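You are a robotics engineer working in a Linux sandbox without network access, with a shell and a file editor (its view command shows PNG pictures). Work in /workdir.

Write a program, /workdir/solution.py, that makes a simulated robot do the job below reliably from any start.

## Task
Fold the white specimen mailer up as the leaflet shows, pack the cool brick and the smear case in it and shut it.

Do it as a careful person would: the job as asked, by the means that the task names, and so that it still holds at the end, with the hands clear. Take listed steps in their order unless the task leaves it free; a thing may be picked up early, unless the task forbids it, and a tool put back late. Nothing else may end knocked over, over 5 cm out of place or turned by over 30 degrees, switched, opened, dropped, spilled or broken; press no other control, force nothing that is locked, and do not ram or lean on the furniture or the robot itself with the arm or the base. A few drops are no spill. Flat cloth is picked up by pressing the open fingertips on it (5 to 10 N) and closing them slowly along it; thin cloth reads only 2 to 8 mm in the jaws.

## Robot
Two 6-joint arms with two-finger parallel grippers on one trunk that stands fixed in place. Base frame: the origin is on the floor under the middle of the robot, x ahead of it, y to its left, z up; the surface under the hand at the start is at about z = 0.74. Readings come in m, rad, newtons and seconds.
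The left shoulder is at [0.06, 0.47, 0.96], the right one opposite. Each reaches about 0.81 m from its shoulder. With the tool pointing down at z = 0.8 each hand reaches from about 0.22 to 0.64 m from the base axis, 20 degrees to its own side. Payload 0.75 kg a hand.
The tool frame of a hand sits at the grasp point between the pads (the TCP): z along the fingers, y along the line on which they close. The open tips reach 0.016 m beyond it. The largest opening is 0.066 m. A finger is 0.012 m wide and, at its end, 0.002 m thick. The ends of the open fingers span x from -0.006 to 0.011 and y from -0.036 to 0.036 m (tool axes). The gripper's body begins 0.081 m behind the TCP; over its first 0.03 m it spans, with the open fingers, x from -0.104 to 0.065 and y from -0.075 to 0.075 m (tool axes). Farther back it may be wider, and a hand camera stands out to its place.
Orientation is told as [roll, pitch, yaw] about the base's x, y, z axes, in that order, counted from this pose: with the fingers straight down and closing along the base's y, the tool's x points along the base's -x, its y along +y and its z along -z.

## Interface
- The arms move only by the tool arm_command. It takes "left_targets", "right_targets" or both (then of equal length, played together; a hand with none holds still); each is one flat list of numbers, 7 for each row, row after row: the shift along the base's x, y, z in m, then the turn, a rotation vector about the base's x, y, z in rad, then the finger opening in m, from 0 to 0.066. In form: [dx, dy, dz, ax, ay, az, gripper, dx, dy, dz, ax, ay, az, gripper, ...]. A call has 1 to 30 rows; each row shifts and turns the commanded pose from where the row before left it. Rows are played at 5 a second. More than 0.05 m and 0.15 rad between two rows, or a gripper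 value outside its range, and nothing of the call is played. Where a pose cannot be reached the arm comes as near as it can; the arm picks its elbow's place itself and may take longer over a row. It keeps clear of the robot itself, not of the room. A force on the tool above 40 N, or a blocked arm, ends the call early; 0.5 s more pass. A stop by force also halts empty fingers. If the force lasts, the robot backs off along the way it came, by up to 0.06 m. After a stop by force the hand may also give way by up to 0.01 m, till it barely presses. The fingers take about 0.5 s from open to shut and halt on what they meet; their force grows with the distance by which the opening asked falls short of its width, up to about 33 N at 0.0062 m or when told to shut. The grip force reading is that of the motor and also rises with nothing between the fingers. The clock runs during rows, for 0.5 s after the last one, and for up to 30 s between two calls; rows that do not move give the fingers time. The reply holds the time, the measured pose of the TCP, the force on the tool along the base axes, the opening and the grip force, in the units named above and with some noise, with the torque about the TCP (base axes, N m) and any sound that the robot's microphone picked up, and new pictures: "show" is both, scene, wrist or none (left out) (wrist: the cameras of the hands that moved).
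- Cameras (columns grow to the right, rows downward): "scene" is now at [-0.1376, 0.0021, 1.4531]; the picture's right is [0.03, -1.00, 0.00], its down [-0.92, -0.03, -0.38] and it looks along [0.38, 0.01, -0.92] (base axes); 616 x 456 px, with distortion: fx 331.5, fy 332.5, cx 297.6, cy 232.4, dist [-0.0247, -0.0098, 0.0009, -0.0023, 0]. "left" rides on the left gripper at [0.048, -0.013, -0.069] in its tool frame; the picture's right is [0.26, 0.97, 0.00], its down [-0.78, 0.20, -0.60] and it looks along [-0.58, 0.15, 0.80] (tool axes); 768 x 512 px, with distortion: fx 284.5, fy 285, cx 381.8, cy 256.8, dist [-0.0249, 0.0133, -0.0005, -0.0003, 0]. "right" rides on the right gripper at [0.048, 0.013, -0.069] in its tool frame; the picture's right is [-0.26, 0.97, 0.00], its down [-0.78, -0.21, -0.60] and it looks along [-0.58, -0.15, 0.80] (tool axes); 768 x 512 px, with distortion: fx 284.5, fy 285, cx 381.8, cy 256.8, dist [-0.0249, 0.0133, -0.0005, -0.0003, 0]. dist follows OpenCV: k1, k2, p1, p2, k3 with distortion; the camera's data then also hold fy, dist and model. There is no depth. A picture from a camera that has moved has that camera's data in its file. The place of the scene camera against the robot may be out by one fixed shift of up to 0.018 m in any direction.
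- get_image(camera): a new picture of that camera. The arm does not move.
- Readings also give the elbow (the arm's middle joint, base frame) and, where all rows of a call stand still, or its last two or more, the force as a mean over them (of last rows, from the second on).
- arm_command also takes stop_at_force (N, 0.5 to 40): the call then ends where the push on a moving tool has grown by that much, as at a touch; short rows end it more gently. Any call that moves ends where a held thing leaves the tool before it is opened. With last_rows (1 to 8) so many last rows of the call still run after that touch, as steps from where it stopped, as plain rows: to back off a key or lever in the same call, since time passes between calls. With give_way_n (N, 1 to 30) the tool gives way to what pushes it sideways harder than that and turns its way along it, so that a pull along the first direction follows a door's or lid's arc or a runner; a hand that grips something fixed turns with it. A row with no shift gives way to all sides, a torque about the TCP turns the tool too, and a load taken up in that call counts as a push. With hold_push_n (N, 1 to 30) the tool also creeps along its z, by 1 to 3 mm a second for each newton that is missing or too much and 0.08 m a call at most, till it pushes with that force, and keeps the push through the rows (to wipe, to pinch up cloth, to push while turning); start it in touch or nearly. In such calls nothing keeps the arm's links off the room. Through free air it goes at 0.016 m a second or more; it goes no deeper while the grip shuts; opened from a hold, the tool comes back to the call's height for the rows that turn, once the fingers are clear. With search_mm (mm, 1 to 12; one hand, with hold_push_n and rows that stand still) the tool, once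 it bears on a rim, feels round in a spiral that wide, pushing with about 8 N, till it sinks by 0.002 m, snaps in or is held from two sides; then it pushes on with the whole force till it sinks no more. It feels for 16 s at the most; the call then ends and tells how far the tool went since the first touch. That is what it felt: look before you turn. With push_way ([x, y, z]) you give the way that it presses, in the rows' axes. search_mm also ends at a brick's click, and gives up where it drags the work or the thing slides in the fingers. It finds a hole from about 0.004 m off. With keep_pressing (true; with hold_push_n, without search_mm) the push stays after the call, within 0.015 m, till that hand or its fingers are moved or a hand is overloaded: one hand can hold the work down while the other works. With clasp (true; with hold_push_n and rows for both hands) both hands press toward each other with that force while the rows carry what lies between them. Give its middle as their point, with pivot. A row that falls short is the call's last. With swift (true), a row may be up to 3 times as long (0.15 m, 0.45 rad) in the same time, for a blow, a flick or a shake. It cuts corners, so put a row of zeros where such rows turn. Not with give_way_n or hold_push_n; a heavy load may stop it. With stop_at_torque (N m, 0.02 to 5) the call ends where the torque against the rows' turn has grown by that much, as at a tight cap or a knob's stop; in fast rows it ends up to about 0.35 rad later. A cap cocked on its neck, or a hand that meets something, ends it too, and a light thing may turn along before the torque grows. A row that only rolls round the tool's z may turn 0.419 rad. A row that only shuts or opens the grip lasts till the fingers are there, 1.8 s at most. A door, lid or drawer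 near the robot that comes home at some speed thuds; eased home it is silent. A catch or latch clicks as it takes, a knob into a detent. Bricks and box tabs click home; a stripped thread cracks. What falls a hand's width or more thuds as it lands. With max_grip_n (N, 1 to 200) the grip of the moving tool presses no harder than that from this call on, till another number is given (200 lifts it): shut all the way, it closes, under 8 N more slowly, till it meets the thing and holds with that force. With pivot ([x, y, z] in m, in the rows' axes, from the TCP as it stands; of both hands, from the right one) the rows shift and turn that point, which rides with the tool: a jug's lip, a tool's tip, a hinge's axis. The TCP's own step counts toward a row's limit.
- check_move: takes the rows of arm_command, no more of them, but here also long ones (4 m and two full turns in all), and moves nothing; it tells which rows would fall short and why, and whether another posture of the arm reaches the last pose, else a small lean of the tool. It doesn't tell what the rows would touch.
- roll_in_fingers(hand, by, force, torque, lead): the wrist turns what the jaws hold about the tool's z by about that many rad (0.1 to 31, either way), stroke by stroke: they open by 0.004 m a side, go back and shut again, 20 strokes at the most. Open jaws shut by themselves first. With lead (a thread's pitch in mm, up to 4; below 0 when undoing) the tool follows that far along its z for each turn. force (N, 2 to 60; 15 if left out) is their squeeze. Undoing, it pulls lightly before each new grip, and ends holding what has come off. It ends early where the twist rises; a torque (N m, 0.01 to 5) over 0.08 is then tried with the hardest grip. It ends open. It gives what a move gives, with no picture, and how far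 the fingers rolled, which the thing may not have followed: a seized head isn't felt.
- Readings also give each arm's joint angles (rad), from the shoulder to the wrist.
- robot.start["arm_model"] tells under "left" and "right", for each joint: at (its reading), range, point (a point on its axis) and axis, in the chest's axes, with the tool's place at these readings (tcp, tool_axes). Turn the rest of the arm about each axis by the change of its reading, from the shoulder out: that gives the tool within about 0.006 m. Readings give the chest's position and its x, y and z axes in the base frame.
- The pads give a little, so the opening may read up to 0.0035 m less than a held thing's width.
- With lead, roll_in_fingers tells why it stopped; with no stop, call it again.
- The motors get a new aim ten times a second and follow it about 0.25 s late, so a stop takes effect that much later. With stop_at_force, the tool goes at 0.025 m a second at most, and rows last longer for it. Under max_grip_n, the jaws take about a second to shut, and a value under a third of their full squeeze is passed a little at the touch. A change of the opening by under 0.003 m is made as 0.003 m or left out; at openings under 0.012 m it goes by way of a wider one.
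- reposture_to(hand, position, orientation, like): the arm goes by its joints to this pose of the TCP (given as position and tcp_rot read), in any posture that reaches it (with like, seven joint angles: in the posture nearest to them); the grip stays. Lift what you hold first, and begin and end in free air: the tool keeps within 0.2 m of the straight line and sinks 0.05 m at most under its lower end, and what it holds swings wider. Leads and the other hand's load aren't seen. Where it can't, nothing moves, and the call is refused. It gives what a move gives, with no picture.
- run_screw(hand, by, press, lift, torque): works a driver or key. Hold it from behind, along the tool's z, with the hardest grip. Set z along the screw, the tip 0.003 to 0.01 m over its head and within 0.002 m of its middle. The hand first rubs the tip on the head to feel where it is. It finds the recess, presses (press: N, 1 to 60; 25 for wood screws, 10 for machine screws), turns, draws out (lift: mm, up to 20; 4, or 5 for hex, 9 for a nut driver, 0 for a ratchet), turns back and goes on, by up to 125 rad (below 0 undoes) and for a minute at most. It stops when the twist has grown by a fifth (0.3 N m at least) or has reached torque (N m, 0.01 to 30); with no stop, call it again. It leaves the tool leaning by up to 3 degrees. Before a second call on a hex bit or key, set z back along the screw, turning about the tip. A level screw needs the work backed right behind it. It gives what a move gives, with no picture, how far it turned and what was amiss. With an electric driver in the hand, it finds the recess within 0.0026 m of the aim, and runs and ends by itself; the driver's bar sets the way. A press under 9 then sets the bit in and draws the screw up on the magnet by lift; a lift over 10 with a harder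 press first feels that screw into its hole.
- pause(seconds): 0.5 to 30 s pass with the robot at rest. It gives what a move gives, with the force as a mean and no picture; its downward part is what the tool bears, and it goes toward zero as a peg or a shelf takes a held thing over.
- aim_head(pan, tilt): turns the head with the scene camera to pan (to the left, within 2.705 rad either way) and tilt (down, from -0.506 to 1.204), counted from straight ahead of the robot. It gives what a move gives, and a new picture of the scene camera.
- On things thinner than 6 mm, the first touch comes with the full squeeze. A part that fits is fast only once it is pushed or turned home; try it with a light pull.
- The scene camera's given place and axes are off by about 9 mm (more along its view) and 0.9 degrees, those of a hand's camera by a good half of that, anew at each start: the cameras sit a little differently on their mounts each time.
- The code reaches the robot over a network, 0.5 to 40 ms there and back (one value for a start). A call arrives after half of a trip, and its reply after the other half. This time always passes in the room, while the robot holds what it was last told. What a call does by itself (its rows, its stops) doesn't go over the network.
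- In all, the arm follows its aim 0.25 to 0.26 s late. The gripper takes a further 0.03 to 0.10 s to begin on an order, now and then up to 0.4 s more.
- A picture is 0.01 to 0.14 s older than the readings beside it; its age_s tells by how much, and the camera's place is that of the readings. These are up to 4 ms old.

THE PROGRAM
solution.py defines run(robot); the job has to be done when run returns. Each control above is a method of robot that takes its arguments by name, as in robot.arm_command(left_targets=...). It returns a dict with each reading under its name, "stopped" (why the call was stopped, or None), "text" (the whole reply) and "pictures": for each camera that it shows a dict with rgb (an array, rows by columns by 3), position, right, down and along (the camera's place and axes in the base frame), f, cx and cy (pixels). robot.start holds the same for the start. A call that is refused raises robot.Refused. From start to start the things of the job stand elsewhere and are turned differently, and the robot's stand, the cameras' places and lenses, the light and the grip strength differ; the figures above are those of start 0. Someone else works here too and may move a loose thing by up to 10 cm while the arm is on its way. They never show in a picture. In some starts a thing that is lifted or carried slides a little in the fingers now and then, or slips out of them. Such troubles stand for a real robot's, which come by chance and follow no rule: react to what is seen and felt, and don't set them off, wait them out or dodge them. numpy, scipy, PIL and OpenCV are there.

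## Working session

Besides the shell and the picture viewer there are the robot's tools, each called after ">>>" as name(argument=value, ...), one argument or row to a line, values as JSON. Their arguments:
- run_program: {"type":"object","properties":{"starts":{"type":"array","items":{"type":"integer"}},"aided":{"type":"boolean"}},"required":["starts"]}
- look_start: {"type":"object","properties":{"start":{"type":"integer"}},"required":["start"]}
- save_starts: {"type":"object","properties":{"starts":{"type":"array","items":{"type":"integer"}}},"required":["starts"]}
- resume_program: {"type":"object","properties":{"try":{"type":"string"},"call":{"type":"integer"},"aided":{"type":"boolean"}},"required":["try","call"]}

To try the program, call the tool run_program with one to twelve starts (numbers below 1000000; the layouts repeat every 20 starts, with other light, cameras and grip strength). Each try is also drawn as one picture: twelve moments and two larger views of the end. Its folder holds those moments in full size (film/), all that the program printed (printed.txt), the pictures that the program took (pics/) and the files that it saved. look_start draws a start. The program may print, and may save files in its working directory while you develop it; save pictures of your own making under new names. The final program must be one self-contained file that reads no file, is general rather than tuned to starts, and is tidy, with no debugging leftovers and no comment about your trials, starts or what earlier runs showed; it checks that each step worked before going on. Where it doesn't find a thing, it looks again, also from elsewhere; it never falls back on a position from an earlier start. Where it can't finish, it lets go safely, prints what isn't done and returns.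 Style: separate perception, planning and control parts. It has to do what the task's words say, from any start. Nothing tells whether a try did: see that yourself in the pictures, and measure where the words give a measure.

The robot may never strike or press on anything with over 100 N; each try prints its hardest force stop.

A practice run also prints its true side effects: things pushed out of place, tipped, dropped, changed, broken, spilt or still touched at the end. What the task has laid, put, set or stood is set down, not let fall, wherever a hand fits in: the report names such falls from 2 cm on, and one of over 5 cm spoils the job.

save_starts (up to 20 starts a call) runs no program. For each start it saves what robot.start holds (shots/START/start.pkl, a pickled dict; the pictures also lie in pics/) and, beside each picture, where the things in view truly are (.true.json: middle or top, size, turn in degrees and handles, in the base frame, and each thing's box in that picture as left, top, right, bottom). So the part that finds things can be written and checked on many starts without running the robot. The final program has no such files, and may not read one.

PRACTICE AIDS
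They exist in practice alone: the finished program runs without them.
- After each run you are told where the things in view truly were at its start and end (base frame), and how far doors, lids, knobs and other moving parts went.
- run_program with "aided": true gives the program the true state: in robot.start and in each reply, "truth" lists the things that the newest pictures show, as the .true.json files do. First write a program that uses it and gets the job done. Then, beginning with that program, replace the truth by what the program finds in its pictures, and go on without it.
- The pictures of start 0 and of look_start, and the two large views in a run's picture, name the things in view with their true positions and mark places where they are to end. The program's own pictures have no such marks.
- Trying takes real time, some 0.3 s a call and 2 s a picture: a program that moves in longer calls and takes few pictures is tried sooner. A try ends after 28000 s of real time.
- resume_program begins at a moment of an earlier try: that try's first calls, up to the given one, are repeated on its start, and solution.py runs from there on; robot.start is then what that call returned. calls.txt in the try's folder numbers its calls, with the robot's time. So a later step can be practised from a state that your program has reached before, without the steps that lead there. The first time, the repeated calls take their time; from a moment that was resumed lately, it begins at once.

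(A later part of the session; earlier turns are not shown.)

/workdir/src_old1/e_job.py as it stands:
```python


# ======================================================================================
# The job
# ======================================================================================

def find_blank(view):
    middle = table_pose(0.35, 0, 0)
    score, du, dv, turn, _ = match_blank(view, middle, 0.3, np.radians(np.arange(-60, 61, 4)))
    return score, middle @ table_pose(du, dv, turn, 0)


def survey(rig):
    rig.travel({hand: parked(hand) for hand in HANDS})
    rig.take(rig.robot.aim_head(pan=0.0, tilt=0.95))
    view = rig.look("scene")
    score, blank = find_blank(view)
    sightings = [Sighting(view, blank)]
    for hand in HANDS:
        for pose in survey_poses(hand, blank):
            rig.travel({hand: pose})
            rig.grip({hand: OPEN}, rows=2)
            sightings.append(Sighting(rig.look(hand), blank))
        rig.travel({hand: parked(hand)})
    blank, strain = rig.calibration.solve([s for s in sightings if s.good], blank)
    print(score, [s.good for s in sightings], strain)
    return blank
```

```bash
cd /workdir && cat src/c_control.py src/d_plan.py
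```

```text
# ======================================================================================
# Control
# ======================================================================================

MOVING_JOINTS = [0, 1, 3, 4, 5, 6]
MOST_ROWS = 30


class Arm:
    """One soft arm: where it is, what it was last told, and how far its joints trail their command."""

    SAG = np.array([0, 2.6, 2.0, 0, 3.0, 0]) * 1e-3            # rad for each N m of weight
    DRAG = np.array([2.5, 3.2, 4.0, 2.6, 3.6, 3.2]) * 1e-3     # rad, against the joint's motion
    STIFFNESS = np.array([60.0, 260, 210, 30, 60, 10])         # N m for each rad
    GIVE = 0.2                                                 # share of the strain that the joints really move
    DRAG_BY_LOAD = np.array([0, 1.4, 1.05, 0, 0, 0]) * 1e-3

    def __init__(self, hand, reply):
        self.hand = hand
        self.read(reply)
        self.aim = self.reading
        self.grip = OPEN
        self.sense = np.zeros(6)
        self.restart()

    def read(self, reply):
        def value(name):
            return np.array(reply[f"{self.hand}_{name}"], float)

        self.reading = Pose(value("position"), Rotation.from_euler("xyz", value("tcp_rot")).as_matrix() @ FINGERS_DOWN)
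        coarse = value("joint angles")[MOVING_JOINTS]
        off = forward(self.hand, coarse)
        error = np.r_[(self.reading.p - off.p) / 0.1e-3, vec_rot(self.reading.R @ off.R.T) / 0.5e-3]
        slopes = jacobian(self.hand, coarse) / np.array([0.1e-3] * 3 + [0.5e-3] * 3)[:, None]
        self.joints = coarse + np.linalg.solve(slopes.T @ slopes + np.eye(6) / 1.5e-3 ** 2, slopes.T @ error)
        self.width, self.force = float(value("width")), value("contact_force")

    def lead(self, q, sense):
        """How far the command must be ahead of joint angles q that are moving in that sense."""
        load = weight_torques(self.hand, q)
        return -self.SAG * load + (self.DRAG + self.DRAG_BY_LOAD * np.abs(load)) * sense

    def commands(self, joint_path, pushes):
        """The aims that make the joints follow the path while the fingertips push with the given forces."""
        aims = []
        self.travel = np.zeros(6)
        self.holding &= np.allclose(joint_path[-1], self.goal, atol=1e-4)
        for q, push in zip(joint_path, pushes):
            strain = jacobian(self.hand, q, TIP)[:3].T @ push / self.STIFFNESS
            moved = q + self.GIVE * strain - self.turning_point
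            going = (np.abs(moved) > 1.2e-3) | (moved * self.sense > 0)
            sense = np.where(going, np.sign(moved), self.sense)
            self.travel = np.where(sense == self.sense, self.travel, 0) + np.abs(moved) * going
            self.turning_point, self.sense = self.turning_point + moved * going, sense
            aims.append(forward(self.hand, q + self.lead(q, self.sense) + strain))
            self.goal, self.push = q, np.array(push, float)
        return aims

    def restart(self):
        """Plans the next move from where the arm is, not from where it was sent."""
        self.goal, self.turning_point, self.push, self.holding = self.joints, self.joints, np.zeros(3), False

    def halt(self):
        """After a stop the command is the pose then measured, under which the arm has since sagged."""
        load = weight_torques(self.hand, self.joints)
        sagged = np.maximum(self.SAG * np.abs(load) - 0.5 * (self.DRAG + self.DRAG_BY_LOAD * np.abs(load)), 0)
        self.aim = forward(self.hand, self.joints - np.sign(load) * sagged)

    def learn(self):
        """After a move through free air, corrects the record of the command by where the arm came to rest."""
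        told = inverse(self.hand, self.aim, self.joints)
        implied = self.joints + self.lead(self.joints, self.sense)
        if told is None or abs(self.joints[4]) < 0.15:
            self.aim = self.aim.toward(forward(self.hand, implied), 0.5)
        else:
            missed = implied - told
            trust = np.where((self.travel > 6e-3) | (np.abs(missed) > 0.012), 0.85, 0.4)
            self.aim = forward(self.hand, told + trust * missed)
        self.restart()


class Rig:
    """The robot's two arms and its cameras, in true coordinates."""

    def __init__(self, robot):
        self.robot = robot
        self.reply = robot.start
        self.calibration = Calibration()
        self.arms = {hand: Arm(hand, robot.start) for hand in HANDS}
        self.sounds = []

    def take(self, reply):
        self.reply = reply
        for heard in re.findall(r"heard: (.*)", reply["text"]):
            self.sounds += heard.split(", ")
        for arm in self.arms.values():
            arm.read(reply)

    def joints(self, hand):
        return self.arms[hand].joints + self.calibration.offsets(hand)

    def tool(self, hand):
        return forward(hand, self.joints(hand))

    def goal(self, hand):
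        return forward(hand, self.arms[hand].goal + self.calibration.offsets(hand))

    def look(self, camera):
        picture = self.robot.get_image(camera=camera)["pictures"][camera]
        arm = self.arms.get(camera)
        view = View(camera, picture, arm.joints, arm.reading) if arm else View(camera, picture)
        view.pose = view.expected = self.calibration.camera_pose(view)
        view.hands = {hand: (self.tool(hand), self.arms[hand].width) for hand in HANDS}
        return view

    def solve_path(self, hand, poses):
        path, q = [], self.joints(hand)
        for pose in poses:
            q = inverse(hand, pose, q)
            if q is None or joint_margin(q - self.calibration.offsets(hand)) < 0.02:
                raise Setback(f"the {hand} hand cannot reach {np.round(pose.p, 3)}")
            path.append(q)
        return path

    def play(self, joint_paths, grips=None, free=True, pushes=None, **options):
        """Plays paths of true joint angles, one entry a row; `grips` holds an opening or one for each row."""
        count = max(len(path) for path in joint_paths.values())
        rows = {}
        for hand, path in joint_paths.items():
            arm = self.arms[hand]
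            path = [q - self.calibration.offsets(hand) for q in path]
            grip = np.atleast_1d((grips or {}).get(hand, arm.grip))
            aims = arm.commands(path, np.broadcast_to((pushes or {}).get(hand, np.zeros(3)), (len(path), 3)))
            rows[hand] = [(aims[min(k, len(aims) - 1)], grip[min(k, len(grip) - 1)]) for k in range(count)]
        self.run_rows(rows, options)
        if free:
            for hand in joint_paths:
                self.arms[hand].learn()

    def run_rows(self, rows, options):
        """Sends rows of (aim, opening), going on after stops that mean no harm."""
        stops = 0
        while len(next(iter(rows.values()))):
            rows = self.within_limits(rows)
            count = len(next(iter(rows.values())))
            resting = {hand: [(arm.aim, arm.grip)] * count for hand, arm in self.arms.items() if hand not in rows}
            before = {hand: arm.reading for hand, arm in self.arms.items()}
            played = MOST_ROWS
            trouble = self.send({hand: part[:played] for hand, part in rows.items()}, options)
            if trouble:
                stop = re.search(r"row (\d+) \((left|right) hand\)", trouble)
                stops += 1 if "held thing left" in trouble else 4
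                if stop is None or stops > 12 or not self.harmless(trouble, stop.group(2), before):
                    for arm in self.arms.values():
                        arm.restart()
                    raise Setback(trouble.split(";")[0])
                played, rows = int(stop.group(1)) - 1, {**rows, **resting}
            rows = {hand: part[played:] for hand, part in rows.items()}

    def harmless(self, trouble, hand, before):
        """Whether a stop came of card slipping between the jaws, or of a jolt to a hand that only holds the work down."""
        arm = self.arms[hand]
        jolt = "force on the tool" in trouble and arm.holding and arm.reading.near(before[hand], 4 * MM, 0.03)
        return jolt or "held thing left" in trouble

    def within_limits(self, rows):
        """Splits rows that are too long for the robot."""
        split = {hand: [] for hand in rows}
        before = {hand: self.arms[hand].aim for hand in rows}
        for step in zip(*rows.values()):
            step = dict(zip(rows, step))
            parts = max(int(np.max(np.divide(before[hand].gap(aim), (0.048, 0.145)))) + 1
                        for hand, (aim, _) in step.items())
            for hand, (aim, grip) in step.items():
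                split[hand] += [(before[hand].toward(aim, (k + 1) / parts), grip) for k in range(parts)]
                before[hand] = aim
        return split

    def send(self, rows, options):
        """Sends one call's rows, and gives the reason if they were not played as asked."""
        targets, last = {}, {}
        for hand, part in rows.items():
            flat, before = [], self.arms[hand].aim
            for aim, grip in part:
                flat += [*(aim.p - before.p), *vec_rot(aim.R @ before.R.T), np.clip(grip, 0, OPEN)]
                before = aim
            targets[f"{hand}_targets"], last[hand] = [float(x) for x in flat], (before, float(flat[-1]))
        try:
            self.take(self.robot.arm_command(show="none", **targets, **options))
        except self.robot.Refused as refusal:
            return f"a move was refused: {refusal}"
        for hand in rows:
            self.arms[hand].aim, self.arms[hand].grip = last[hand]
        short = [hand for hand in rows if f"{hand} hand out of reach" in self.reply["text"]]
        for hand in HANDS if self.reply["stopped"] else short:
            self.arms[hand].halt()
        return self.reply["stopped"] or (f"the {short[0]} hand fell short" if short else None)

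    def follow(self, paths, grips=None, step=4 * MM, free=False, pushes=None, **options):
        """Leads the hands in straight lines through their lists of poses, in step with each other.

        `grips` and `pushes` hold one value for a hand, or one for each of its poses.
        """
        count = max(len(path) for path in paths.values())

        def padded(values):
            return list(values) + [values[-1]] * (count - len(values))

        knots = {hand: [(self.goal(hand), self.arms[hand].grip, self.arms[hand].push)] + list(zip(
            padded(path), padded(np.atleast_1d((grips or {}).get(hand, self.arms[hand].grip))),
            padded(np.reshape((pushes or {}).get(hand, np.zeros(3)), (-1, 3))))) for hand, path in paths.items()}
        dense = {hand: [] for hand in paths}
        for k in range(count):
            parts = max(int(np.max(np.divide(own[k][0].gap(own[k + 1][0]), (step, min(0.13, 9 * step))))) + 1
                        for own in knots.values())
            for hand, own in knots.items():
                (pose, grip, push), (next_pose, next_grip, next_push) = own[k:k + 2]
                dense[hand] += [(pose.toward(next_pose, s), grip + s * (next_grip - grip), push + s * (next_push - push))
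                                for s in np.arange(1, parts + 1) / parts]
        self.play({hand: self.solve_path(hand, [row[0] for row in rows]) for hand, rows in dense.items()},
                  {hand: [row[1] for row in rows] for hand, rows in dense.items()}, free,
                  {hand: [row[2] for row in rows] for hand, rows in dense.items()}, **options)

    def swing(self, hand, joint_path, opening):
        """Swings a hand through free air along a path of joint angles, easing into its end."""
        tail = [joint_path[-2] + share * (joint_path[-1] - joint_path[-2]) for share in (0.7, 1.0)]
        self.play({hand: joint_path[1:-1] + tail}, {hand: opening})

    def grip(self, openings, rows=3, **options):
        self.run_rows({hand: [(self.arms[hand].aim, width)] * rows for hand, width in openings.items()}, options)


# ======================================================================================
# Planning
# ======================================================================================

def rpy_pose(position, roll, pitch, yaw):
    return Pose(position, rot_z(yaw) @ rot_y(pitch) @ rot_x(roll) @ FINGERS_DOWN)


def parked(hand):
    return rpy_pose((0.30, 0.40 * SIDE[hand], 1.0), 0, 0, 0)


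def attitude(lean_u, lean_v, yaw):
    """Fingers down, turned by `yaw`, with the wrist leaning toward u and v; all in degrees.

    At no yaw the fingers close along v and the camera is on the robot's side.
    """
    return rot_vec(np.radians([-lean_v, lean_u, 0])) @ rot_z(np.radians(yaw)) @ FINGERS_DOWN


def lowest_corner(R, opening=0.0, outward=None):
    """The lowest corner of the fingertips (tool frame); of one pad only if the way `outward` to it is given."""
    sides = (1, -1) if outward is None else (np.sign(R[:, 1] @ outward),)
    across = opening / 2 + (TIP_THICKNESS if outward is None else 0)
    corners = np.array([(x, s * across, TIP[2]) for x in TIP_EDGES for s in sides])
    return corners[np.argmin(corners @ R[2])]


def placed(point, R, contact=TIP):
    """The tool pose that has `contact` (tool frame) at `point`."""
    return Pose(np.asarray(point, float) - R @ contact, R)


def survey_poses(hand, blank):
    """Hand poses from which the camera sees the blank, in postures that differ in every joint."""
    s = SIDE[hand]
    shift = np.clip(s * blank.p[1], -0.02, 0.12)
    spots = [(0.30, 0.10, 0.93, 0, 0, 0.5), (0.33, 0.08, 0.92, -0.6, 0, 0), (0.30, 0.08, 0.84, -0.15, -0.3, -0.3),
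             (0.36, 0.24, 0.87, -0.55, 0, -1.57), (0.33, 0.15, 0.96, 0.1, 0.2, -1.57),
             (0.44, 0.17, 0.90, -0.2, 0.3, -2.1), (0.42, 0.11, 0.92, -0.35, 0, -2.8)]
    return [rpy_pose((x, s * (y + shift), z), s * roll, pitch, s * yaw) for x, y, z, roll, pitch, yaw in spots]


def watching(hand):
    """A hand's pose, in the mailer's frame, from which its camera sees all of the mailer."""
    s = SIDE[hand]
    return placed(mm(-65, 140 * s, 175), attitude(-8, 32 * s, -30 * s))


def touching(point, R, opening=0.0):
    """The tool pose with the middle of the fingertips over `point` and their lowest corner at its height."""
    pose = placed(point, R)
    return pose.shifted((0, 0, point[2] - (pose @ lowest_corner(R, opening))[2]))


def ease(hand, pose):
    """How far an arm stays from its limits at a pose."""
    q = inverse(hand, pose)
    return -1.0 if q is None else min(joint_margin(q), q[4] - 0.1, q[2] - 0.3)


def block_grip(hand, lean, turn, tilt=0):
    """The hand's pose in the frame of a flat block: across its upper half, leaning along it and tilted across it."""
    s = SIDE[hand]
    return Pose(R=rot_z(turn)) @ touching(mm(0, 0, 5 - abs(tilt) / 3), attitude(tilt, lean * s, -90 * s), OPEN)


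def choose_grip(room, pose):
    """Lean, turn and tilt of the grip on a block at `pose` that is easiest for the arm and keeps the hand clear."""
    hand = room.hand

    def comfort(choice):
        grasp = pose @ block_grip(hand, *choice)
        reach = min(0.25, *(ease(hand, grasp.shifted((0, 0, z))) for z in (0, 0.08)))
        if reach < 0:
            return reach - 10
        return reach + 30 * min(room.gap(inverse(hand, grasp), OPEN) - 1.5 * MM, 0) - 0.02 * abs(choice[2])

    return max(((lean, turn, tilt) for tilt in (0, 4, -4, 8, -8) for lean in (16, 24, 8, 3)
                for turn in (-np.pi / 2, np.pi / 2)), key=comfort)


def lookout_poses(hand):
    """Hand poses from which the camera sees, between them, all of the hand's half of the table."""
    s = SIDE[hand]
    return [rpy_pose((x, s * y, 0.98), 0, 0, s * yaw)
            for x, y, yaw in ((0.30, 0.40, 0), (0.33, 0.30, -1.5), (0.36, 0.12, -1.6), (0.40, 0.30, -2.8))]


# ---- touching the card ----

def against(angles, name, spot, R, opening=0.0, finger=None):
    """The tool pose with a fingertip at `spot` (u, v in mm) of a panel's outer face, backed off till it only touches.

    All is in the mailer's frame. With an open hand, `finger` points from its middle to the finger that touches.
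    """
    panel = panel_poses(angles)[name]
    outward = -panel.R[:, 2]
    sides = (1, -1) if finger is None else (int(np.sign(R[:, 1] @ finger)),)
    tips = np.array([(x, s * (opening / 2 + y), TIP[2]) for x in TIP_EDGES for s in sides for y in (0, TIP_THICKNESS)])
    pose = placed(panel @ mm(*spot, 0), R, tips.mean(0))
    points = pose.inverse() @ (panel @ (panel_points(name) * (1, 1, 0)))
    fingers = hand_solids("left", round(opening / MM))
    depths = [fingers[(1 - s) // 2].last_exit(points, -R.T @ outward) for s in sides]
    return pose.shifted(max(*depths, ((tips.mean(0) - tips) @ R.T @ outward).max()) * outward)


def under_edge(angles, name, spot, R, opening, finger, depth=0.0):
    """The tool pose with one pad on the lower rim of a panel at `spot`, `depth` from the pad's tip."""
    return placed(panel_poses(angles)[name] @ mm(*spot, 0), R, lowest_corner(R, opening, finger) - (0, 0, depth))


def wing_pinch(back, lid, twist=0, wing=0, front=0, depth=30, ramp=0, opening=CARD):
    """The right hand's pose round the lid's right wing, with the mailer tipped over its front crease by `front`."""
    poses = panel_poses({"back": back, "lid": lid, "right wing": wing, "front": front})
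    pad = np.array([TIP[0], -opening / 2, TIP[2] - depth * MM])
    pose = poses["front"].inverse() @ poses["right wing"] @ placed(mm(178, -136.6, 0), attitude(0, ramp - 90, 0), pad)
    return pose @ Pose(R=rot_z(np.radians(twist)))


def front_push(angle, lean, opening):
    """The right hand's pose with its near pad on the outside of the front wall."""
    wall, R = panel_poses({"front": angle})["front"], rot_y(np.radians(lean)) @ attitude(0, -12, 90)
    corner = lowest_corner(R, opening, (-1, 0, 0))
    pose, side = placed(wall @ mm(-101, 40, 0), R, corner), np.sign(corner[1])
    overlap = side * (pose.inverse() @ (wall @ mm(-114.7, 40, 0)))[1] - opening / 2
    return pose.shifted(max(overlap, 0) * side * R[:, 1])


def wall_stroke(hand, height):
    """A hand's pose astride its side wall, with the fingertips at that height (mm)."""
    return placed(mm(-5, SIDE[hand] * 95, height), attitude(-18, 0, 0))


def flap_angles(side, outer, top, inner):
    return {f"{side} outer": outer, f"{side} top": top, f"{side} inner": inner}


def between(knots, parts):
    """The rows of a table with evenly spaced rows put in."""
    knots = np.array(knots, float)
    return np.vstack([knots[:1]] + [np.linspace(a, b, parts + 1)[1:] for a, b in zip(knots, knots[1:])])


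# ---- keeping clear ----

class Room:
    """What a hand must keep clear of: the furniture, the given points, and the other hand."""

    def __init__(self, hand, points, other_joints, other_opening):
        self.hand = hand
        other = hand_skin(OTHER[hand], forward(OTHER[hand], other_joints), other_opening)
        self.points = np.vstack([points, other])
        self.margins = np.r_[np.full(len(points), CARD / 2), np.full(len(other), 12 * MM)]

    def gap(self, q, opening):
        tool, joints, _ = arm_chain(self.hand, q)
        x, _, z = hand_skin(self.hand, tool, opening).T
        leaflet = (LEAFLET_FOOT - x) * np.cos(LEAFLET_LEAN) + (z - TABLE_Z) * np.sin(LEAFLET_LEAN)
        gaps = [z.min() - TABLE_Z, np.maximum(x - PLATFORM_FRONT, z - PLATFORM_TOP).min(),
                np.maximum(leaflet, z - LEAFLET_TOP).min()]
        elbow, forearm = joints[2], joints[3] - joints[2]
        along = np.clip((self.points - elbow) @ forearm / FOREARM ** 2, 0, 1)
        gaps.append(np.linalg.norm(self.points - elbow - along[:, None] * forearm, axis=1).min() - FOREARM_RADIUS)
        local = tool.inverse() @ self.points
        near = np.linalg.norm(local - (0, 0, -0.1), axis=1) < 0.19
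        if near.any():
            gaps += [(solid.distances(local[near]) - self.margins[near]).min()
                     for solid in hand_solids(self.hand, round(opening / MM))]
        return min(gaps)


def joint_line(start, end):
    """Joint angles from `start` (left out) to `end`, one row apart."""
    count = 1 + int(np.max(np.abs(end - start) / (0.05, 0.06, 0.08, 0.12, 0.1, 0.12)))
    return list(np.linspace(start, end, count + 1)[1:])


def plan_transit(room, start, end, opening):
    """The shortest of several joint paths from `start` to `end` that keeps well clear of everything."""
    hand = room.hand

    def escapes(q):
        pose = forward(hand, q)
        shifts = [(0, 0, rise) for rise in (0.04, 0.09, 0.16)]
        shifts += [-back * pose.R[:, 2] for back in (0.05, 0.11)]
        shifts += [(-back, SIDE[hand] * out, rise) for back in (0, 0.05) for out, rise in ((0.08, 0.08), (0.15, 0.14))]
        found = [inverse(hand, pose.shifted(shift)) for shift in shifts]
        return [[]] + [[via] for via in found if via is not None and joint_margin(via) > 0.08 and via[4] > 0.2]

    ends = [(forward(hand, q).p, room.gap(q, opening)) for q in (start, end)]
    known = {}

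    def spare(a, b):
        """By how much the line from a to b has more room than is asked for; less is asked near the path's ends."""
        key = a.tobytes() + b.tobytes()
        if key not in known:
            known[key] = 0.0
            for q in joint_line(a, b):
                place = forward(hand, q).p
                asked = min([18 * MM] + [gap - 3 * MM + 0.15 * np.linalg.norm(place - p) for p, gap in ends])
                known[key] = min(known[key], room.gap(q, opening) - asked)
                if known[key] < -12 * MM:
                    break
        return known[key]

    aside = inverse(hand, parked(hand))
    routes = [[start, *out, *middle, *back, end] for out in escapes(start) for back in escapes(end) for middle in ([], [aside])]
    routes.sort(key=lambda route: sum(len(joint_line(a, b)) + 2 for a, b in zip(route, route[1:])))
    best, most = None, -12 * MM
    for route in routes:
        least = 0.0
        for a, b in zip(route, route[1:]):
            least = min(least, spare(a, b))
            if least <= most:
                break
        if least > most:
            best, most = route, least
        if most >= 0:
            break
    if best is None:
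        raise Setback(f"no free way for the {hand} hand")
    return [start] + [q for a, b in zip(best, best[1:]) for q in joint_line(a, b)]
```

```bash
cd /workdir && cat src/e_job.py
```

```text
class Workbench:
    """The rig together with what is known of the things on the table: looking, and the basic moves."""

    def __init__(self, rig):
        self.rig = rig
        self.mailer = None                               # as last seen, and as the moves since should have left it
        self.last_seen = dict.fromkeys(CREASES, 0.0)     # its creases when it was last measured
        self.certainty = 0.0                             # the share of its edges that were then found
        self.items = [Item("cool brick", "blue", mm(100, 52, 16)), Item("smear case", "red", mm(84, 40, 16))]

    @property
    def angles(self):
        return self.mailer.angles

    # ---- looking ----

    def find_blank(self):
        """The scene camera's view of the flat blank, and roughly where that lies."""
        middle = table_pose(0.35, 0, 0)
        for pan, tilt in ((0.0, 0.95), (0.35, 1.05), (-0.35, 1.05)):
            self.rig.take(self.rig.robot.aim_head(pan=pan, tilt=tilt))
            self.wait(0.5)
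            view = self.rig.look("scene")
            _, du, dv, turn, _ = match_blank(view, middle, 0.3, np.radians(np.arange(-60, 61, 4)))
            blank = middle @ table_pose(du, dv, turn, 0)
            sighting = Sighting(view, blank)
            if sighting.good:
                return sighting, blank
        raise Setback("the flat mailer is not to be seen")

    def survey(self):
        """Finds the flat blank and uses it to calibrate the arms and the cameras."""
        rig = self.rig
        self.park()
        first, blank = self.find_blank()
        sightings = [first]
        for hand in HANDS:
            for pose in survey_poses(hand, blank):
                self.move(hand, pose, OPEN)
                self.wait(0.5)
                sightings.append(Sighting(rig.look(hand), blank))
            self.move(hand, parked(hand))
        if Sighting(rig.look("scene"), blank).camera.inverse().gap(first.camera.inverse())[0] > 6 * MM:
            raise Setback("the mailer was moved")
        sightings = [sighting for sighting in sightings if sighting.good]
        blank, strains = rig.calibration.solve(sightings, blank)
        for arm in rig.arms.values():
            arm.restart()
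        agreeing = [sighting.view.camera for sighting, strain in zip(sightings, strains) if strain < 3]
        self.note("strains", strains.round(1))
        if min(agreeing.count(hand) for hand in HANDS) < 4:
            raise Setback("the pictures of the mailer do not agree")
        self.mailer = Mailer(blank)

    def measure(self, *creases):
        """Updates the mailer's pose and the given creases from the scene camera and the hands that stand back."""
        cameras = [hand for hand in HANDS if self.rig.tool(hand).near(self.mailer.pose @ watching(hand), 0.08, 0.5)]
        views = [self.rig.look(camera) for camera in ("scene", *cameras)]
        mailer, self.certainty = track_mailer(views, shape_guesses(self.mailer, self.last_seen), creases)
        if self.certainty < 0.45:
            raise Setback("the mailer is not to be seen")
        self.mailer, self.last_seen = mailer, dict(mailer.angles)

    def confirm_place(self):
        """Makes sure that nobody has moved the mailer while a hand was on its way."""
        mailer = locate_mailer(self.rig.look("scene"), self.mailer)
        if mailer is not None and not mailer.pose.near(self.mailer.pose, 5 * MM, 0.05):
            self.mailer = mailer
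            raise Setback("the mailer was moved")

    def find(self, item):
        """Searches the table for an item with the scene camera, then with the hands' cameras."""
        self.park()
        for camera, pose in [("scene", None)] + [(hand, pose) for hand in HANDS for pose in lookout_poses(hand)]:
            if pose is not None:
                self.move(OTHER[camera], parked(OTHER[camera]))
                self.move(camera, pose)
            item.pose = locate_item(self.rig.look(camera), item, np.array([0.38, 0, TABLE_Z]), (0.16, 0.6))
            if item.pose is not None:
                return
        raise Setback(f"the {item.name} is not to be seen")

    # ---- moving through free air ----

    def room(self, hand, but=None):
        things = [thing for thing in [self.mailer, *self.items] if thing not in (None, but) and thing.pose is not None]
        points = np.vstack([np.zeros((0, 3))] + [thing.points() for thing in things])
        other = OTHER[hand]
        return Room(hand, points, self.rig.joints(other), self.rig.arms[other].width)

    def move(self, hand, pose, opening=None):
        """Takes a hand to a pose, round everything that is in the way."""
        arm = self.rig.arms[hand]
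        opening = arm.grip if opening is None else opening
        end = inverse(hand, pose)
        if end is None or joint_margin(end) < 0.04:
            raise Setback(f"the {hand} hand cannot reach {np.round(pose.p, 3)}")
        self.rig.swing(hand, plan_transit(self.room(hand), self.rig.joints(hand), end, max(opening, arm.width)), opening)

    def move_both(self, poses):
        """Opens the hands and takes them to their poses, first the one that has reached farther across."""
        for hand in sorted(poses, key=lambda hand: SIDE[hand] * (self.rig.tool(hand) @ mm(0, 0, -100) - poses[hand].p)[1]):
            if not self.rig.tool(hand).near(poses[hand], 0.02, 0.15):
                self.move(hand, poses[hand], None if self.load(hand) else OPEN)

    def stand_back(self, *hands):
        self.move_both({hand: self.mailer.pose @ watching(hand) for hand in hands})

    def park(self):
        self.move_both({hand: parked(hand) for hand in HANDS})

    def slide(self, hand, *shifts):
        """Shifts a hand in straight lines, each shift counted from where it is now."""
        start = self.rig.goal(hand)
        self.rig.follow({hand: [start.shifted(shift) for shift in shifts]}, step=12 * MM, free=True)

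    def draw_back(self, hand, distance):
        self.slide(hand, -distance * self.rig.goal(hand).R[:, 2])

    def withdraw(self):
        """After a setback: lets go of the card and takes the hands out of the work, the higher one first."""
        rig = self.rig
        for hand in sorted(HANDS, key=lambda hand: -rig.tool(hand).p[2]):
            arm = rig.arms[hand]
            arm.restart()
            if self.room(hand).gap(rig.joints(hand), arm.width) < 15 * MM:
                with suppress(Setback):
                    if arm.grip < arm.width - MM and not self.load(hand):
                        rig.grip({hand: arm.width + 0.015}, max_grip_n=200)
                    back = -rig.goal(hand).R[:, 2] + (0, 0, 0.2)
                    self.slide(hand, 0.01 * back, 0.065 * back)

    def wait(self, seconds):
        self.rig.take(self.rig.robot.pause(seconds=seconds))

    # ---- touching ----

    def lead(self, hand, poses, step_mm, pushes=None, openings=None, free=False):
        """Leads one hand through poses given in the mailer's frame, as are the pushes."""
        frame = self.mailer.pose
        self.rig.follow({hand: [frame @ pose for pose in poses]}, None if openings is None else {hand: openings},
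                        step_mm * MM, free, None if pushes is None else {hand: np.array(pushes) @ frame.R.T})

    def trail(self, hand):
        """How far a hand's fingertips are from where they were sent."""
        return self.rig.tool(hand) @ TIP - self.rig.goal(hand) @ TIP

    def relax(self, hand):
        self.rig.follow({hand: [self.rig.tool(hand)]})

    def insist(self, hand):
        """Pushes harder till a loaded hand no longer trails sideways, where the arm is soft; gives the push."""
        rig, goal = self.rig, self.rig.goal(hand)
        sideways = unit(np.cross((0, 0, 1), goal.p - shoulder(hand)))
        for _ in range(4):
            trail = self.trail(hand) @ sideways
            if abs(trail) < 1.5 * MM:
                break
            rig.follow({hand: [goal] * 2}, pushes={hand: rig.arms[hand].push - np.clip(200 * trail, -2, 2) * sideways})
        return self.mailer.pose.R.T @ rig.arms[hand].push

    def land(self, poses, force):
        """Sets fingertips down from just above and presses; gives how far above its pose each hand came to rest."""
        rig, rises = self.rig, dict.fromkeys(poses, 0.0)
        rig.follow({hand: [pose.shifted(mm(0, 0, 6))] for hand, pose in poses.items()}, step=6 * MM, free=True)
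        for share in (0.3, 1, 1, 1):
            rig.follow({hand: [pose.shifted((0, 0, rises[hand]))] * 3 for hand, pose in poses.items()}, step=2 * MM,
                       pushes={hand: [(0, 0, -share * force), (0, 0, -(1 + share) / 2 * force), (0, 0, -force)]
                               for hand in poses})
            rises = {hand: rise + self.trail(hand)[2] for hand, rise in rises.items()}
            if max(abs(self.trail(hand)[2]) for hand in poses) < MM:
                break
        for hand in poses:
            rig.arms[hand].holding = True
        self.note("landed", {hand: round(rise / MM, 1) for hand, rise in rises.items()})
        return rises

    def approach(self, hand, pose, opening):
        """Brings a hand to a pose in the frame of the mailer, which nothing holds yet."""
        self.move(hand, self.mailer.pose @ pose, opening)
        self.confirm_place()

    def hold(self, hand, u, v, R, opening=0.0, force=13):
        """Holds the mailer down at a point of a panel that lies flat."""
        pose = touching(mm(u, v, CARD / MM), R, opening)
        self.approach(hand, pose.shifted(mm(0, 0, 25)), opening)
        self.land({hand: self.mailer.pose @ pose}, force)

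    def lead_braced(self, hand, poses, step_mm, pushes):
        """Leads a hand that pushes along the table, while the holding hand, soft sideways, leans against that push."""
        rig, holder, frame = self.rig, OTHER[hand], self.mailer.pose
        pushes, held = np.array(pushes) @ frame.R.T, rig.goal(holder)
        sideways = unit(np.cross((0, 0, 1), held.p - shoulder(holder)))
        braces = -0.45 * np.outer(pushes @ sideways, sideways) + rig.arms[holder].push * (0, 0, 1)
        rig.follow({hand: [frame @ pose for pose in poses], holder: [held]}, step=step_mm * MM,
                   pushes={hand: pushes, holder: braces})

    def lift_off(self, *hands):
        start = {hand: self.rig.tool(hand) for hand in hands}
        self.rig.follow({hand: [self.rig.goal(hand), start[hand].shifted(mm(0, 0, 4)), start[hand].shifted(mm(0, 0, 25))]
                         for hand in hands}, step=10 * MM, free=True)

    def pinch(self, hand):
        """Shuts the jaws on a panel."""
        self.rig.grip({hand: 0.0})
        self.check_pinch(hand)

    def check_pinch(self, hand):
        if self.rig.arms[hand].width < 0.8 * MM:
            raise Setback(f"the {hand} hand does not hold the card")

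    def pinch_wall(self, hand):
        """Holds the mailer by a finished side wall; gives the hand's pose in the mailer's frame."""
        pose = placed(mm(-22, SIDE[hand] * 95, 32), attitude(-28, 0, 0))
        self.approach(hand, pose @ Pose(mm(0, 0, -55)), 0.034)
        self.lead(hand, [pose], 8, free=True)
        self.pinch(hand)
        return pose

    def let_go_wall(self, hand):
        self.relax(hand)
        self.rig.grip({hand: 0.03})
        self.draw_back(hand, 0.055)

    # ---- carrying the items ----

    def load(self, hand):
        """The item that a hand carries, if it is still between the jaws."""
        for item in self.items:
            if item.hand == hand:
                if abs(self.rig.arms[hand].width - item.size[1]) < 7 * MM:
                    return item
                item.hand = None
        return None

    def check_load(self, hand, item):
        if self.load(hand) is not item:
            raise Setback(f"the {item.name} is not in the jaws")

    def pick(self, item):
        """Takes an item from where it lies, unless a hand carries it already."""
        if item.hand and self.load(item.hand):
            return
        if item.pose is None:
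            self.find(item)
        rig, hand = self.rig, "left" if item.pose.p[1] > 0 else "right"
        for _ in range(4):
            expected = item.pose
            lean, turn, tilt = choose_grip(self.room(hand, but=item), expected)
            grasp = expected @ block_grip(hand, lean, turn, tilt)
            self.move(hand, grasp.shifted(mm(0, 0, 80) + 0.025 * grasp.R[:, 0] * (1, 1, 0)), OPEN)
            self.look_at(item, hand)
            if item.pose.near(expected, 15 * MM, 0.2):
                break
        grasp = item.pose @ block_grip(hand, lean, turn, tilt)
        rig.follow({hand: [grasp.shifted(mm(0, 0, 65)), grasp.shifted(mm(0, 0, 25))]}, step=12 * MM, free=True)
        rig.follow({hand: [grasp]}, step=4 * MM)
        rig.grip({hand: 0.0}, rows=2, max_grip_n=14)
        item.pose, item.hand, item.grip = None, hand, block_grip(hand, lean, turn)
        self.check_load(hand, item)

    def look_at(self, item, camera):
        """Updates the pose of an item from a camera that has it in view."""
        expected, item.pose = item.pose, locate_item(self.rig.look(camera), item, item.pose.p, 0.1)
        if item.pose is None:
            raise Setback(f"the {item.name} is not where it was")
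        if item.pose.R[:, 0] @ expected.R[:, 0] < 0:
            item.pose = item.pose @ Pose(R=rot_z(np.pi))

    def set_down(self, item, pose):
        """Lowers a carried item from above `pose` till it rests, lets go of it and looks where it lies."""
        hand = item.hand
        self.check_load(hand, item)
        self.land({hand: pose @ item.grip}, 3)
        self.check_load(hand, item)
        self.rig.grip({hand: self.rig.arms[hand].width + 7 * MM}, max_grip_n=200)
        item.pose, item.hand = pose, None
        self.slide(hand, mm(0, 0, 30), mm(-8, 0, 80))
        self.look_at(item, hand)
```

```bash
cd /workdir && sed -n 1,260p src/f_fold.py
```

```text
# ======================================================================================
# The folds
# ======================================================================================

PRYING_PLACE = (0.305, 0.02, np.radians(-15))
FOLDING_PLACE = (0.405, 0.0, 0.0)


class Folder(Workbench):
    """One attempt at each fold. Card keeps about 0.6 of a bend, so all creases are bent far beyond square."""

    # ---- moving the mailer ----

    def inspect(self, *creases):
        """Stands back and measures; again if the mailer is found far from where it was thought to be."""
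        for _ in range(3):
            expected = self.mailer.pose
            try:
                self.stand_back(*HANDS)
            except Setback:
                self.withdraw()
                with suppress(Setback):
                    self.park()
                    self.stand_back(*HANDS)
            with suppress(Setback):
                self.measure(*creases)
                if self.mailer.pose.near(expected, 0.04, 0.25):
                    return
        raise Unfinished("keep the mailer in view")

    def bring_to(self, place, distance=9 * MM, angle=0.06):
        goal = table_pose(*place, self.mailer.pose.p[2])
        for _ in range(4):
            if self.mailer.pose.near(goal, distance, angle):
                return
            if self.angles["left outer"] < 10:
                self.drag(goal)
            else:
                self.carry(goal)
            self.inspect()

    def drag(self, goal):
        """Drags the mailer with a fingertip of each hand, on its side flap if that is flat and else on the base."""
        start = self.mailer.pose
        u, lean = (30, 8) if self.angles["front"] < 10 else (-12, -8)
        spots = {hand: touching(mm(u, s * (125 if self.angles[f"{hand} outer"] < 10 else 37), CARD / MM),
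                                attitude(lean, 17 * s, 90 * s)) for hand, s in SIDE.items()}
        for hand in HANDS:
            self.move(hand, (start @ spots[hand]).shifted(mm(0, 0, 25)), 0.0)
        self.confirm_place()
        rises = self.land({hand: start @ spots[hand] for hand in HANDS}, 7)
        spots = {hand: spot.shifted((0, 0, rises[hand])) for hand, spot in spots.items()}
        pulls = {hand: 3 * unit((goal @ spot).p - (start @ spot).p) for hand, spot in spots.items()}
        self.rig.follow({hand: [start.toward(goal, share) @ spots[hand] for share in (0.02, 0.33, 0.66, 1, 1)] for hand in HANDS},
                        step=5 * MM, pushes={hand: [pulls[hand] + (0, 0, -7)] * 4 + [(0, 0, -4)] for hand in HANDS})
        self.mailer.pose = goal
        self.lift_off(*HANDS)

    def carry(self, goal):
        """Slides the mailer by its finished right wall."""
        grip = self.pinch_wall("right")
        self.rig.follow({"right": [self.mailer.pose.toward(goal, share) @ grip for share in (0.5, 1)]}, step=4 * MM)
        self.mailer.pose = goal
        self.let_go_wall("right")

    # ---- front and back walls ----

    def crease_back(self):
        """Gets the lid off the table and bends the back wall up by the lid's right wing."""
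        self.bring_to(PRYING_PLACE)
        self.pry_lid()
        self.scoop_wing()
        self.lead("right", [wing_pinch(back, 6, twist) for back, twist in ((45, 10), (55, 25), (65, 30), (78, 30))], 6)
        self.angles.update(back=40, lid=6)
        self.wait(8)
        self.lead("right", [wing_pinch(60, 6, 10), wing_pinch(45, 6)], 6)
        self.leave_wing()
        self.lift_off("left")

    def pry_lid(self):
        """Buckles the lid up by pushing on the rim of its right wing, so that the wing stays off the table."""
        R, spot, outward = attitude(8, -22, 70), mm(211, -108, 0), rot_z(-0.34)[:, 0]
        corner = lowest_corner(R, OPEN, (1, 0, 0))

        def rim(back):
            return panel_poses({"back": back, "lid": min(0.8 * back, 10 + 0.2 * back)})["lid"] @ spot

        beside = placed(spot + 6 * MM * outward, R, corner)
        self.move("right", self.mailer.pose @ beside.shifted(mm(0, 0, 30)), OPEN)
        self.hold("left", -8, 10, attitude(-5, 22, 90), force=11)
        rise = self.land({"right": self.mailer.pose @ beside}, 3)["right"]

        def follow_rim(knots, step, weight=0):
            self.lead_braced("right", [placed(rim(back) + (0, 0, rise), R, corner) for back, _ in knots], step,
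                             [force * unit(mm(56.5, -40, 0) - rim(back)) - (0, 0, weight) for back, force in knots])

        follow_rim([(0, 8)] * 2, 2, 2)
        follow_rim([(3, 8), (6, 8), (10, 8), (15, 7), (20, 6), (26, 5), (32, 4), (38, 3)], 5)
        self.note("pried")
        self.wait(4)
        follow_rim([(30, 1), (22, 0), (14, 0)], 8)
        self.slide("right", *(mm((0, 0, 0), (22, -8, 0), (25, -45, 0)) @ self.mailer.pose.R.T))
        self.angles.update(back=10, lid=5)
        self.note("released")

    def scoop_wing(self):
        """Scoops the raised wing up with the lower finger and pinches it."""
        def tip(v, z):
            return placed(mm(178, v, z), attitude(0, -58, 0), mm(3.5, -33, 16.5))

        self.move("right", self.mailer.pose @ tip(-175, 25), OPEN)
        self.lead("right", [tip(-165, 9), tip(-150, 4.5)], 5, free=True)
        self.lead("right", [tip(-123, 4.5)], 5)
        scoop = [(5, 12, 5, 17, 25, 66), (12, 15, 8, 20, 15, 66), (20, 18, 10, 25, 8, 66), (26, 18, 10, 30, 0, 26),
                 (32, 16, 8, 30, 0, 8)]
        self.lead("right", [wing_pinch(back, lid, 0, wing, 0, depth, ramp, width * MM)
                            for back, lid, wing, depth, ramp, width in scoop], 5, openings=[row[-1] * MM for row in scoop])
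        self.pinch("right")

    def reach_wing(self):
        """Brings the open right hand beside the lid's right wing; gives the pose that has the wing between the jaws."""
        back, lid = self.angles["back"], self.angles["lid"]
        around = wing_pinch(back, lid, ramp=np.interp(back + lid, (45, 65), (25, 0)), opening=0.0)
        self.move("right", self.mailer.pose @ around.shifted(mm(0, -55, 0)), 0.06)
        return around

    def pinch_wing(self, around):
        back, lid = self.angles["back"], self.angles["lid"]
        self.lead("right", [around], 8, free=True)
        self.lead("right", [wing_pinch(max(back, 52), lid, opening=0.0)], 6, openings=[0.012])
        self.pinch("right")

    def leave_wing(self):
        self.rig.grip({"right": 0.05})
        self.slide("right", *(mm((0, -45, 0), (-30, -70, 40)) @ self.mailer.pose.R.T))

    def hold_flap(self):
        self.hold("left", 0, 175, attitude(0, 28, 90), OPEN)

    def crease_front(self):
        """Holds the front wall on the table and tips the rest of the mailer up, which creases that wall."""
        self.bring_to(FOLDING_PLACE)
        around = self.reach_wing()
        self.hold("left", -78, -20, attitude(-22, 10, -90))
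        self.pinch_wing(around)
        self.lead("right", [wing_pinch(44, 6, twist, front=front)
                            for front, twist in ((10, 5), (20, 5), (35, 10), (45, 10), (53, 12), (63, 12))], 8)
        self.note("tipped")
        self.wait(12)
        self.lead("right", [wing_pinch(44, 6, front=front) for front in (55, 45, 35)], 8)
        self.lift_off("left")
        self.angles["front"] = 38
        self.move("left", rpy_pose((0.30, 0.30, 0.98), 0, 0, -1.2))
        self.lead("right", [wing_pinch(back, 6, front=front) for front, back in ((25, 44), (12, 46), (0, 49))], 8)
        self.angles.update(front=32, back=42)
        self.leave_wing()

    def press_home(self, hand, pose, push):
        """Presses till the hand has sunk to the pose, since card gives way slowly, and lets the crease take."""
        for harder in np.arange(1.0, 2.3, 0.12):
            self.lead(hand, [pose], 2, [harder * np.array(push)])
            self.wait(1.5)
            if self.trail(hand)[2] < 1.5 * MM:
                break
        self.note("home", harder)
        self.lead(hand, [pose], 2, [0.6 * harder * np.array(push)])
        self.wait(8)

    def fold_back(self, further):
        """Presses the back wall far over with the upright lid."""
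        self.bring_to(FOLDING_PLACE)
        around = self.reach_wing()
        self.hold_flap()
        self.pinch_wing(around)
        self.lead("right", [wing_pinch(*row) for row in ((70, 6, 5), (100, 6, 16), (120, -2, 28))
                            if row[0] > min(self.angles["back"], 110)], 7)
        self.check_pinch("right")
        self.angles.update({"back": 87, "lid": -25, "left back ear": -18, "right back ear": -18})
        knots = [(127, -17, 20, 12), (134, -35, 10, 9), (141, -50, 5, 7)]
        self.lead("right", [wing_pinch(*row[:3]) for row in knots], 3, [(0, 0, -row[3]) for row in knots])
        self.press_home("right", wing_pinch(151 + further, -55, 6 + further), (0, 0, -8))
        self.lead("right", [wing_pinch(*row) for row in ((135, -47), (115, -38), (92, -28))], 8)
        self.leave_wing()
        self.lift_off("left")

    def fold_front(self, further):
        """Pushes the front wall far over."""
        self.bring_to(FOLDING_PLACE)
        self.hold_flap()
        start = self.angles["front"]
        first = front_push(start, -16, 0.056)
        self.move("right", self.mailer.pose @ first.shifted(mm(-8, 0, 25)), 0.056)
        self.lead("right", [first.shifted(mm(-8, 0, 0)), first.shifted(mm(-2, 0, 0))], 6, free=True)
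        knots = [(angle, -18, 0.056, 4, angle) for angle in (36, 50, 65, 80, 95) if angle > start]
        knots += [(110, -22, 0.05, 4, 115), (125, -25, 0.04, 5, 135), (138, -28, 0.035, 8, 152)]
        self.lead("right", [front_push(*row[:3]) for row in knots], 5,
                  [force * rot_y(np.radians(way))[:, 2] for *_, force, way in knots], [row[2] for row in knots])
        self.angles.update({"front": 88, "left front ear": -13, "right front ear": -13})
        self.press_home("right", front_push(150 + further, -28, 0.035), (2.6, 0, -9.7))
        self.lead("right", [front_push(*row, 0.035) for row in ((125, -25), (110, -22), (95, -20), (75, -20))], 10)
        self.slide("right", mm(0, 0, 40))
        self.lift_off("left")

    def square_walls(self, further):
        """Nudges the walls upright again: folding the ears in leaves them leaning out."""
        self.bring_to(FOLDING_PLACE, 20 * MM, 0.12)
        self.hold_flap()
        if self.angles["front"] < 87:
            first = front_push(self.angles["front"] - 5, -12, 0.05)
            self.move("right", self.mailer.pose @ first.shifted(mm(-5, 0, 25)), 0.05)
            self.lead("right", [first.shifted(mm(-5, 0, 0))], 6, free=True)
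            self.lead("right", [front_push(93 + further, -12, 0.05)], 3, [(1.5, 0, 0)])
            self.lead("right", [first, first.shifted(mm(0, 0, 30))], 8, free=True)
            self.angles["front"] = 89
        if self.angles["back"] < 87:
            lid = self.angles["lid"]
            self.lead("right", [self.reach_wing()], 8, free=True)
            self.lead("right", [wing_pinch(94 + further, lid + 12, opening=0.06)], 4)
            self.lead("right", [wing_pinch(90, lid, opening=0.0)], 8, free=True)
            self.angles["back"] = 88
            self.leave_wing()
        self.lift_off("left")

    # ---- ears ----

    # Where the fingertip touches an ear, and rows of: the ear's angle, the hand's lean toward u and outward, its yaw.
    EAR_SWEEPS = {
        "back": ((78, 139), [(-38, 12, 54, 90), (-10, 3, 48, 90), (25, -6, 42, 90), (50, -14, 26, 85), (75, -24, 12, 80),
                             (100, -31, 5, 85), (130, -33, 3, 90), (156, -33, 3, 90)]),
        "front": ((-80, 140), [(-38, 2, 45, 90), (30, 0, 45, 90), (70, 0, 38, 90), (100, 0, 22, 90), (130, 0, 8, 90),
                               (159, 0, 3, 90)]),
    }

    def fold_ears(self, hand, further):
        self.bring_to(FOLDING_PLACE)
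        other, s = OTHER[hand], -SIDE[hand]
        self.hold(other, 0, 120 * s, attitude(0, 28 * s, 90 * s), OPEN, 16)
        for wall in ("back", "front"):
            if self.angles[f"{hand} {wall} ear"] < 85:
                self.fold_ear(hand, wall, further)
        self.lift_off(other)

    def fold_ear(self, hand, wall, further):
        """Sweeps an ear far in with a fingertip."""
        s, ear = SIDE[hand], f"{hand} {wall} ear"
        (u, v), knots = self.EAR_SWEEPS[wall]

        def touch(angle, lean_u, lean_v, yaw):
            return against({**self.angles, wall: 87, ear: angle}, ear, (u, s * v), attitude(lean_u, s * lean_v, -s * yaw))

        deepest, *last = knots[-1]
        path = [touch(*row) for row in between(knots, 3)[:-1] if row[0] > self.angles[ear] - 36]
        self.move(hand, self.mailer.pose @ path[0] @ Pose(mm(0, 0, -40)), 0.0)
        self.lead(hand, path[:1], 8, free=True)
        self.lead(hand, path[1:] + [touch(deepest + further, *last)], 5)
        self.angles[ear] = 90
        self.wait(10)
        self.lead(hand, [touch(135, *last), touch(110, *last), touch(110, *last) @ Pose(mm(0, 0, -50))], 10, free=True)
```

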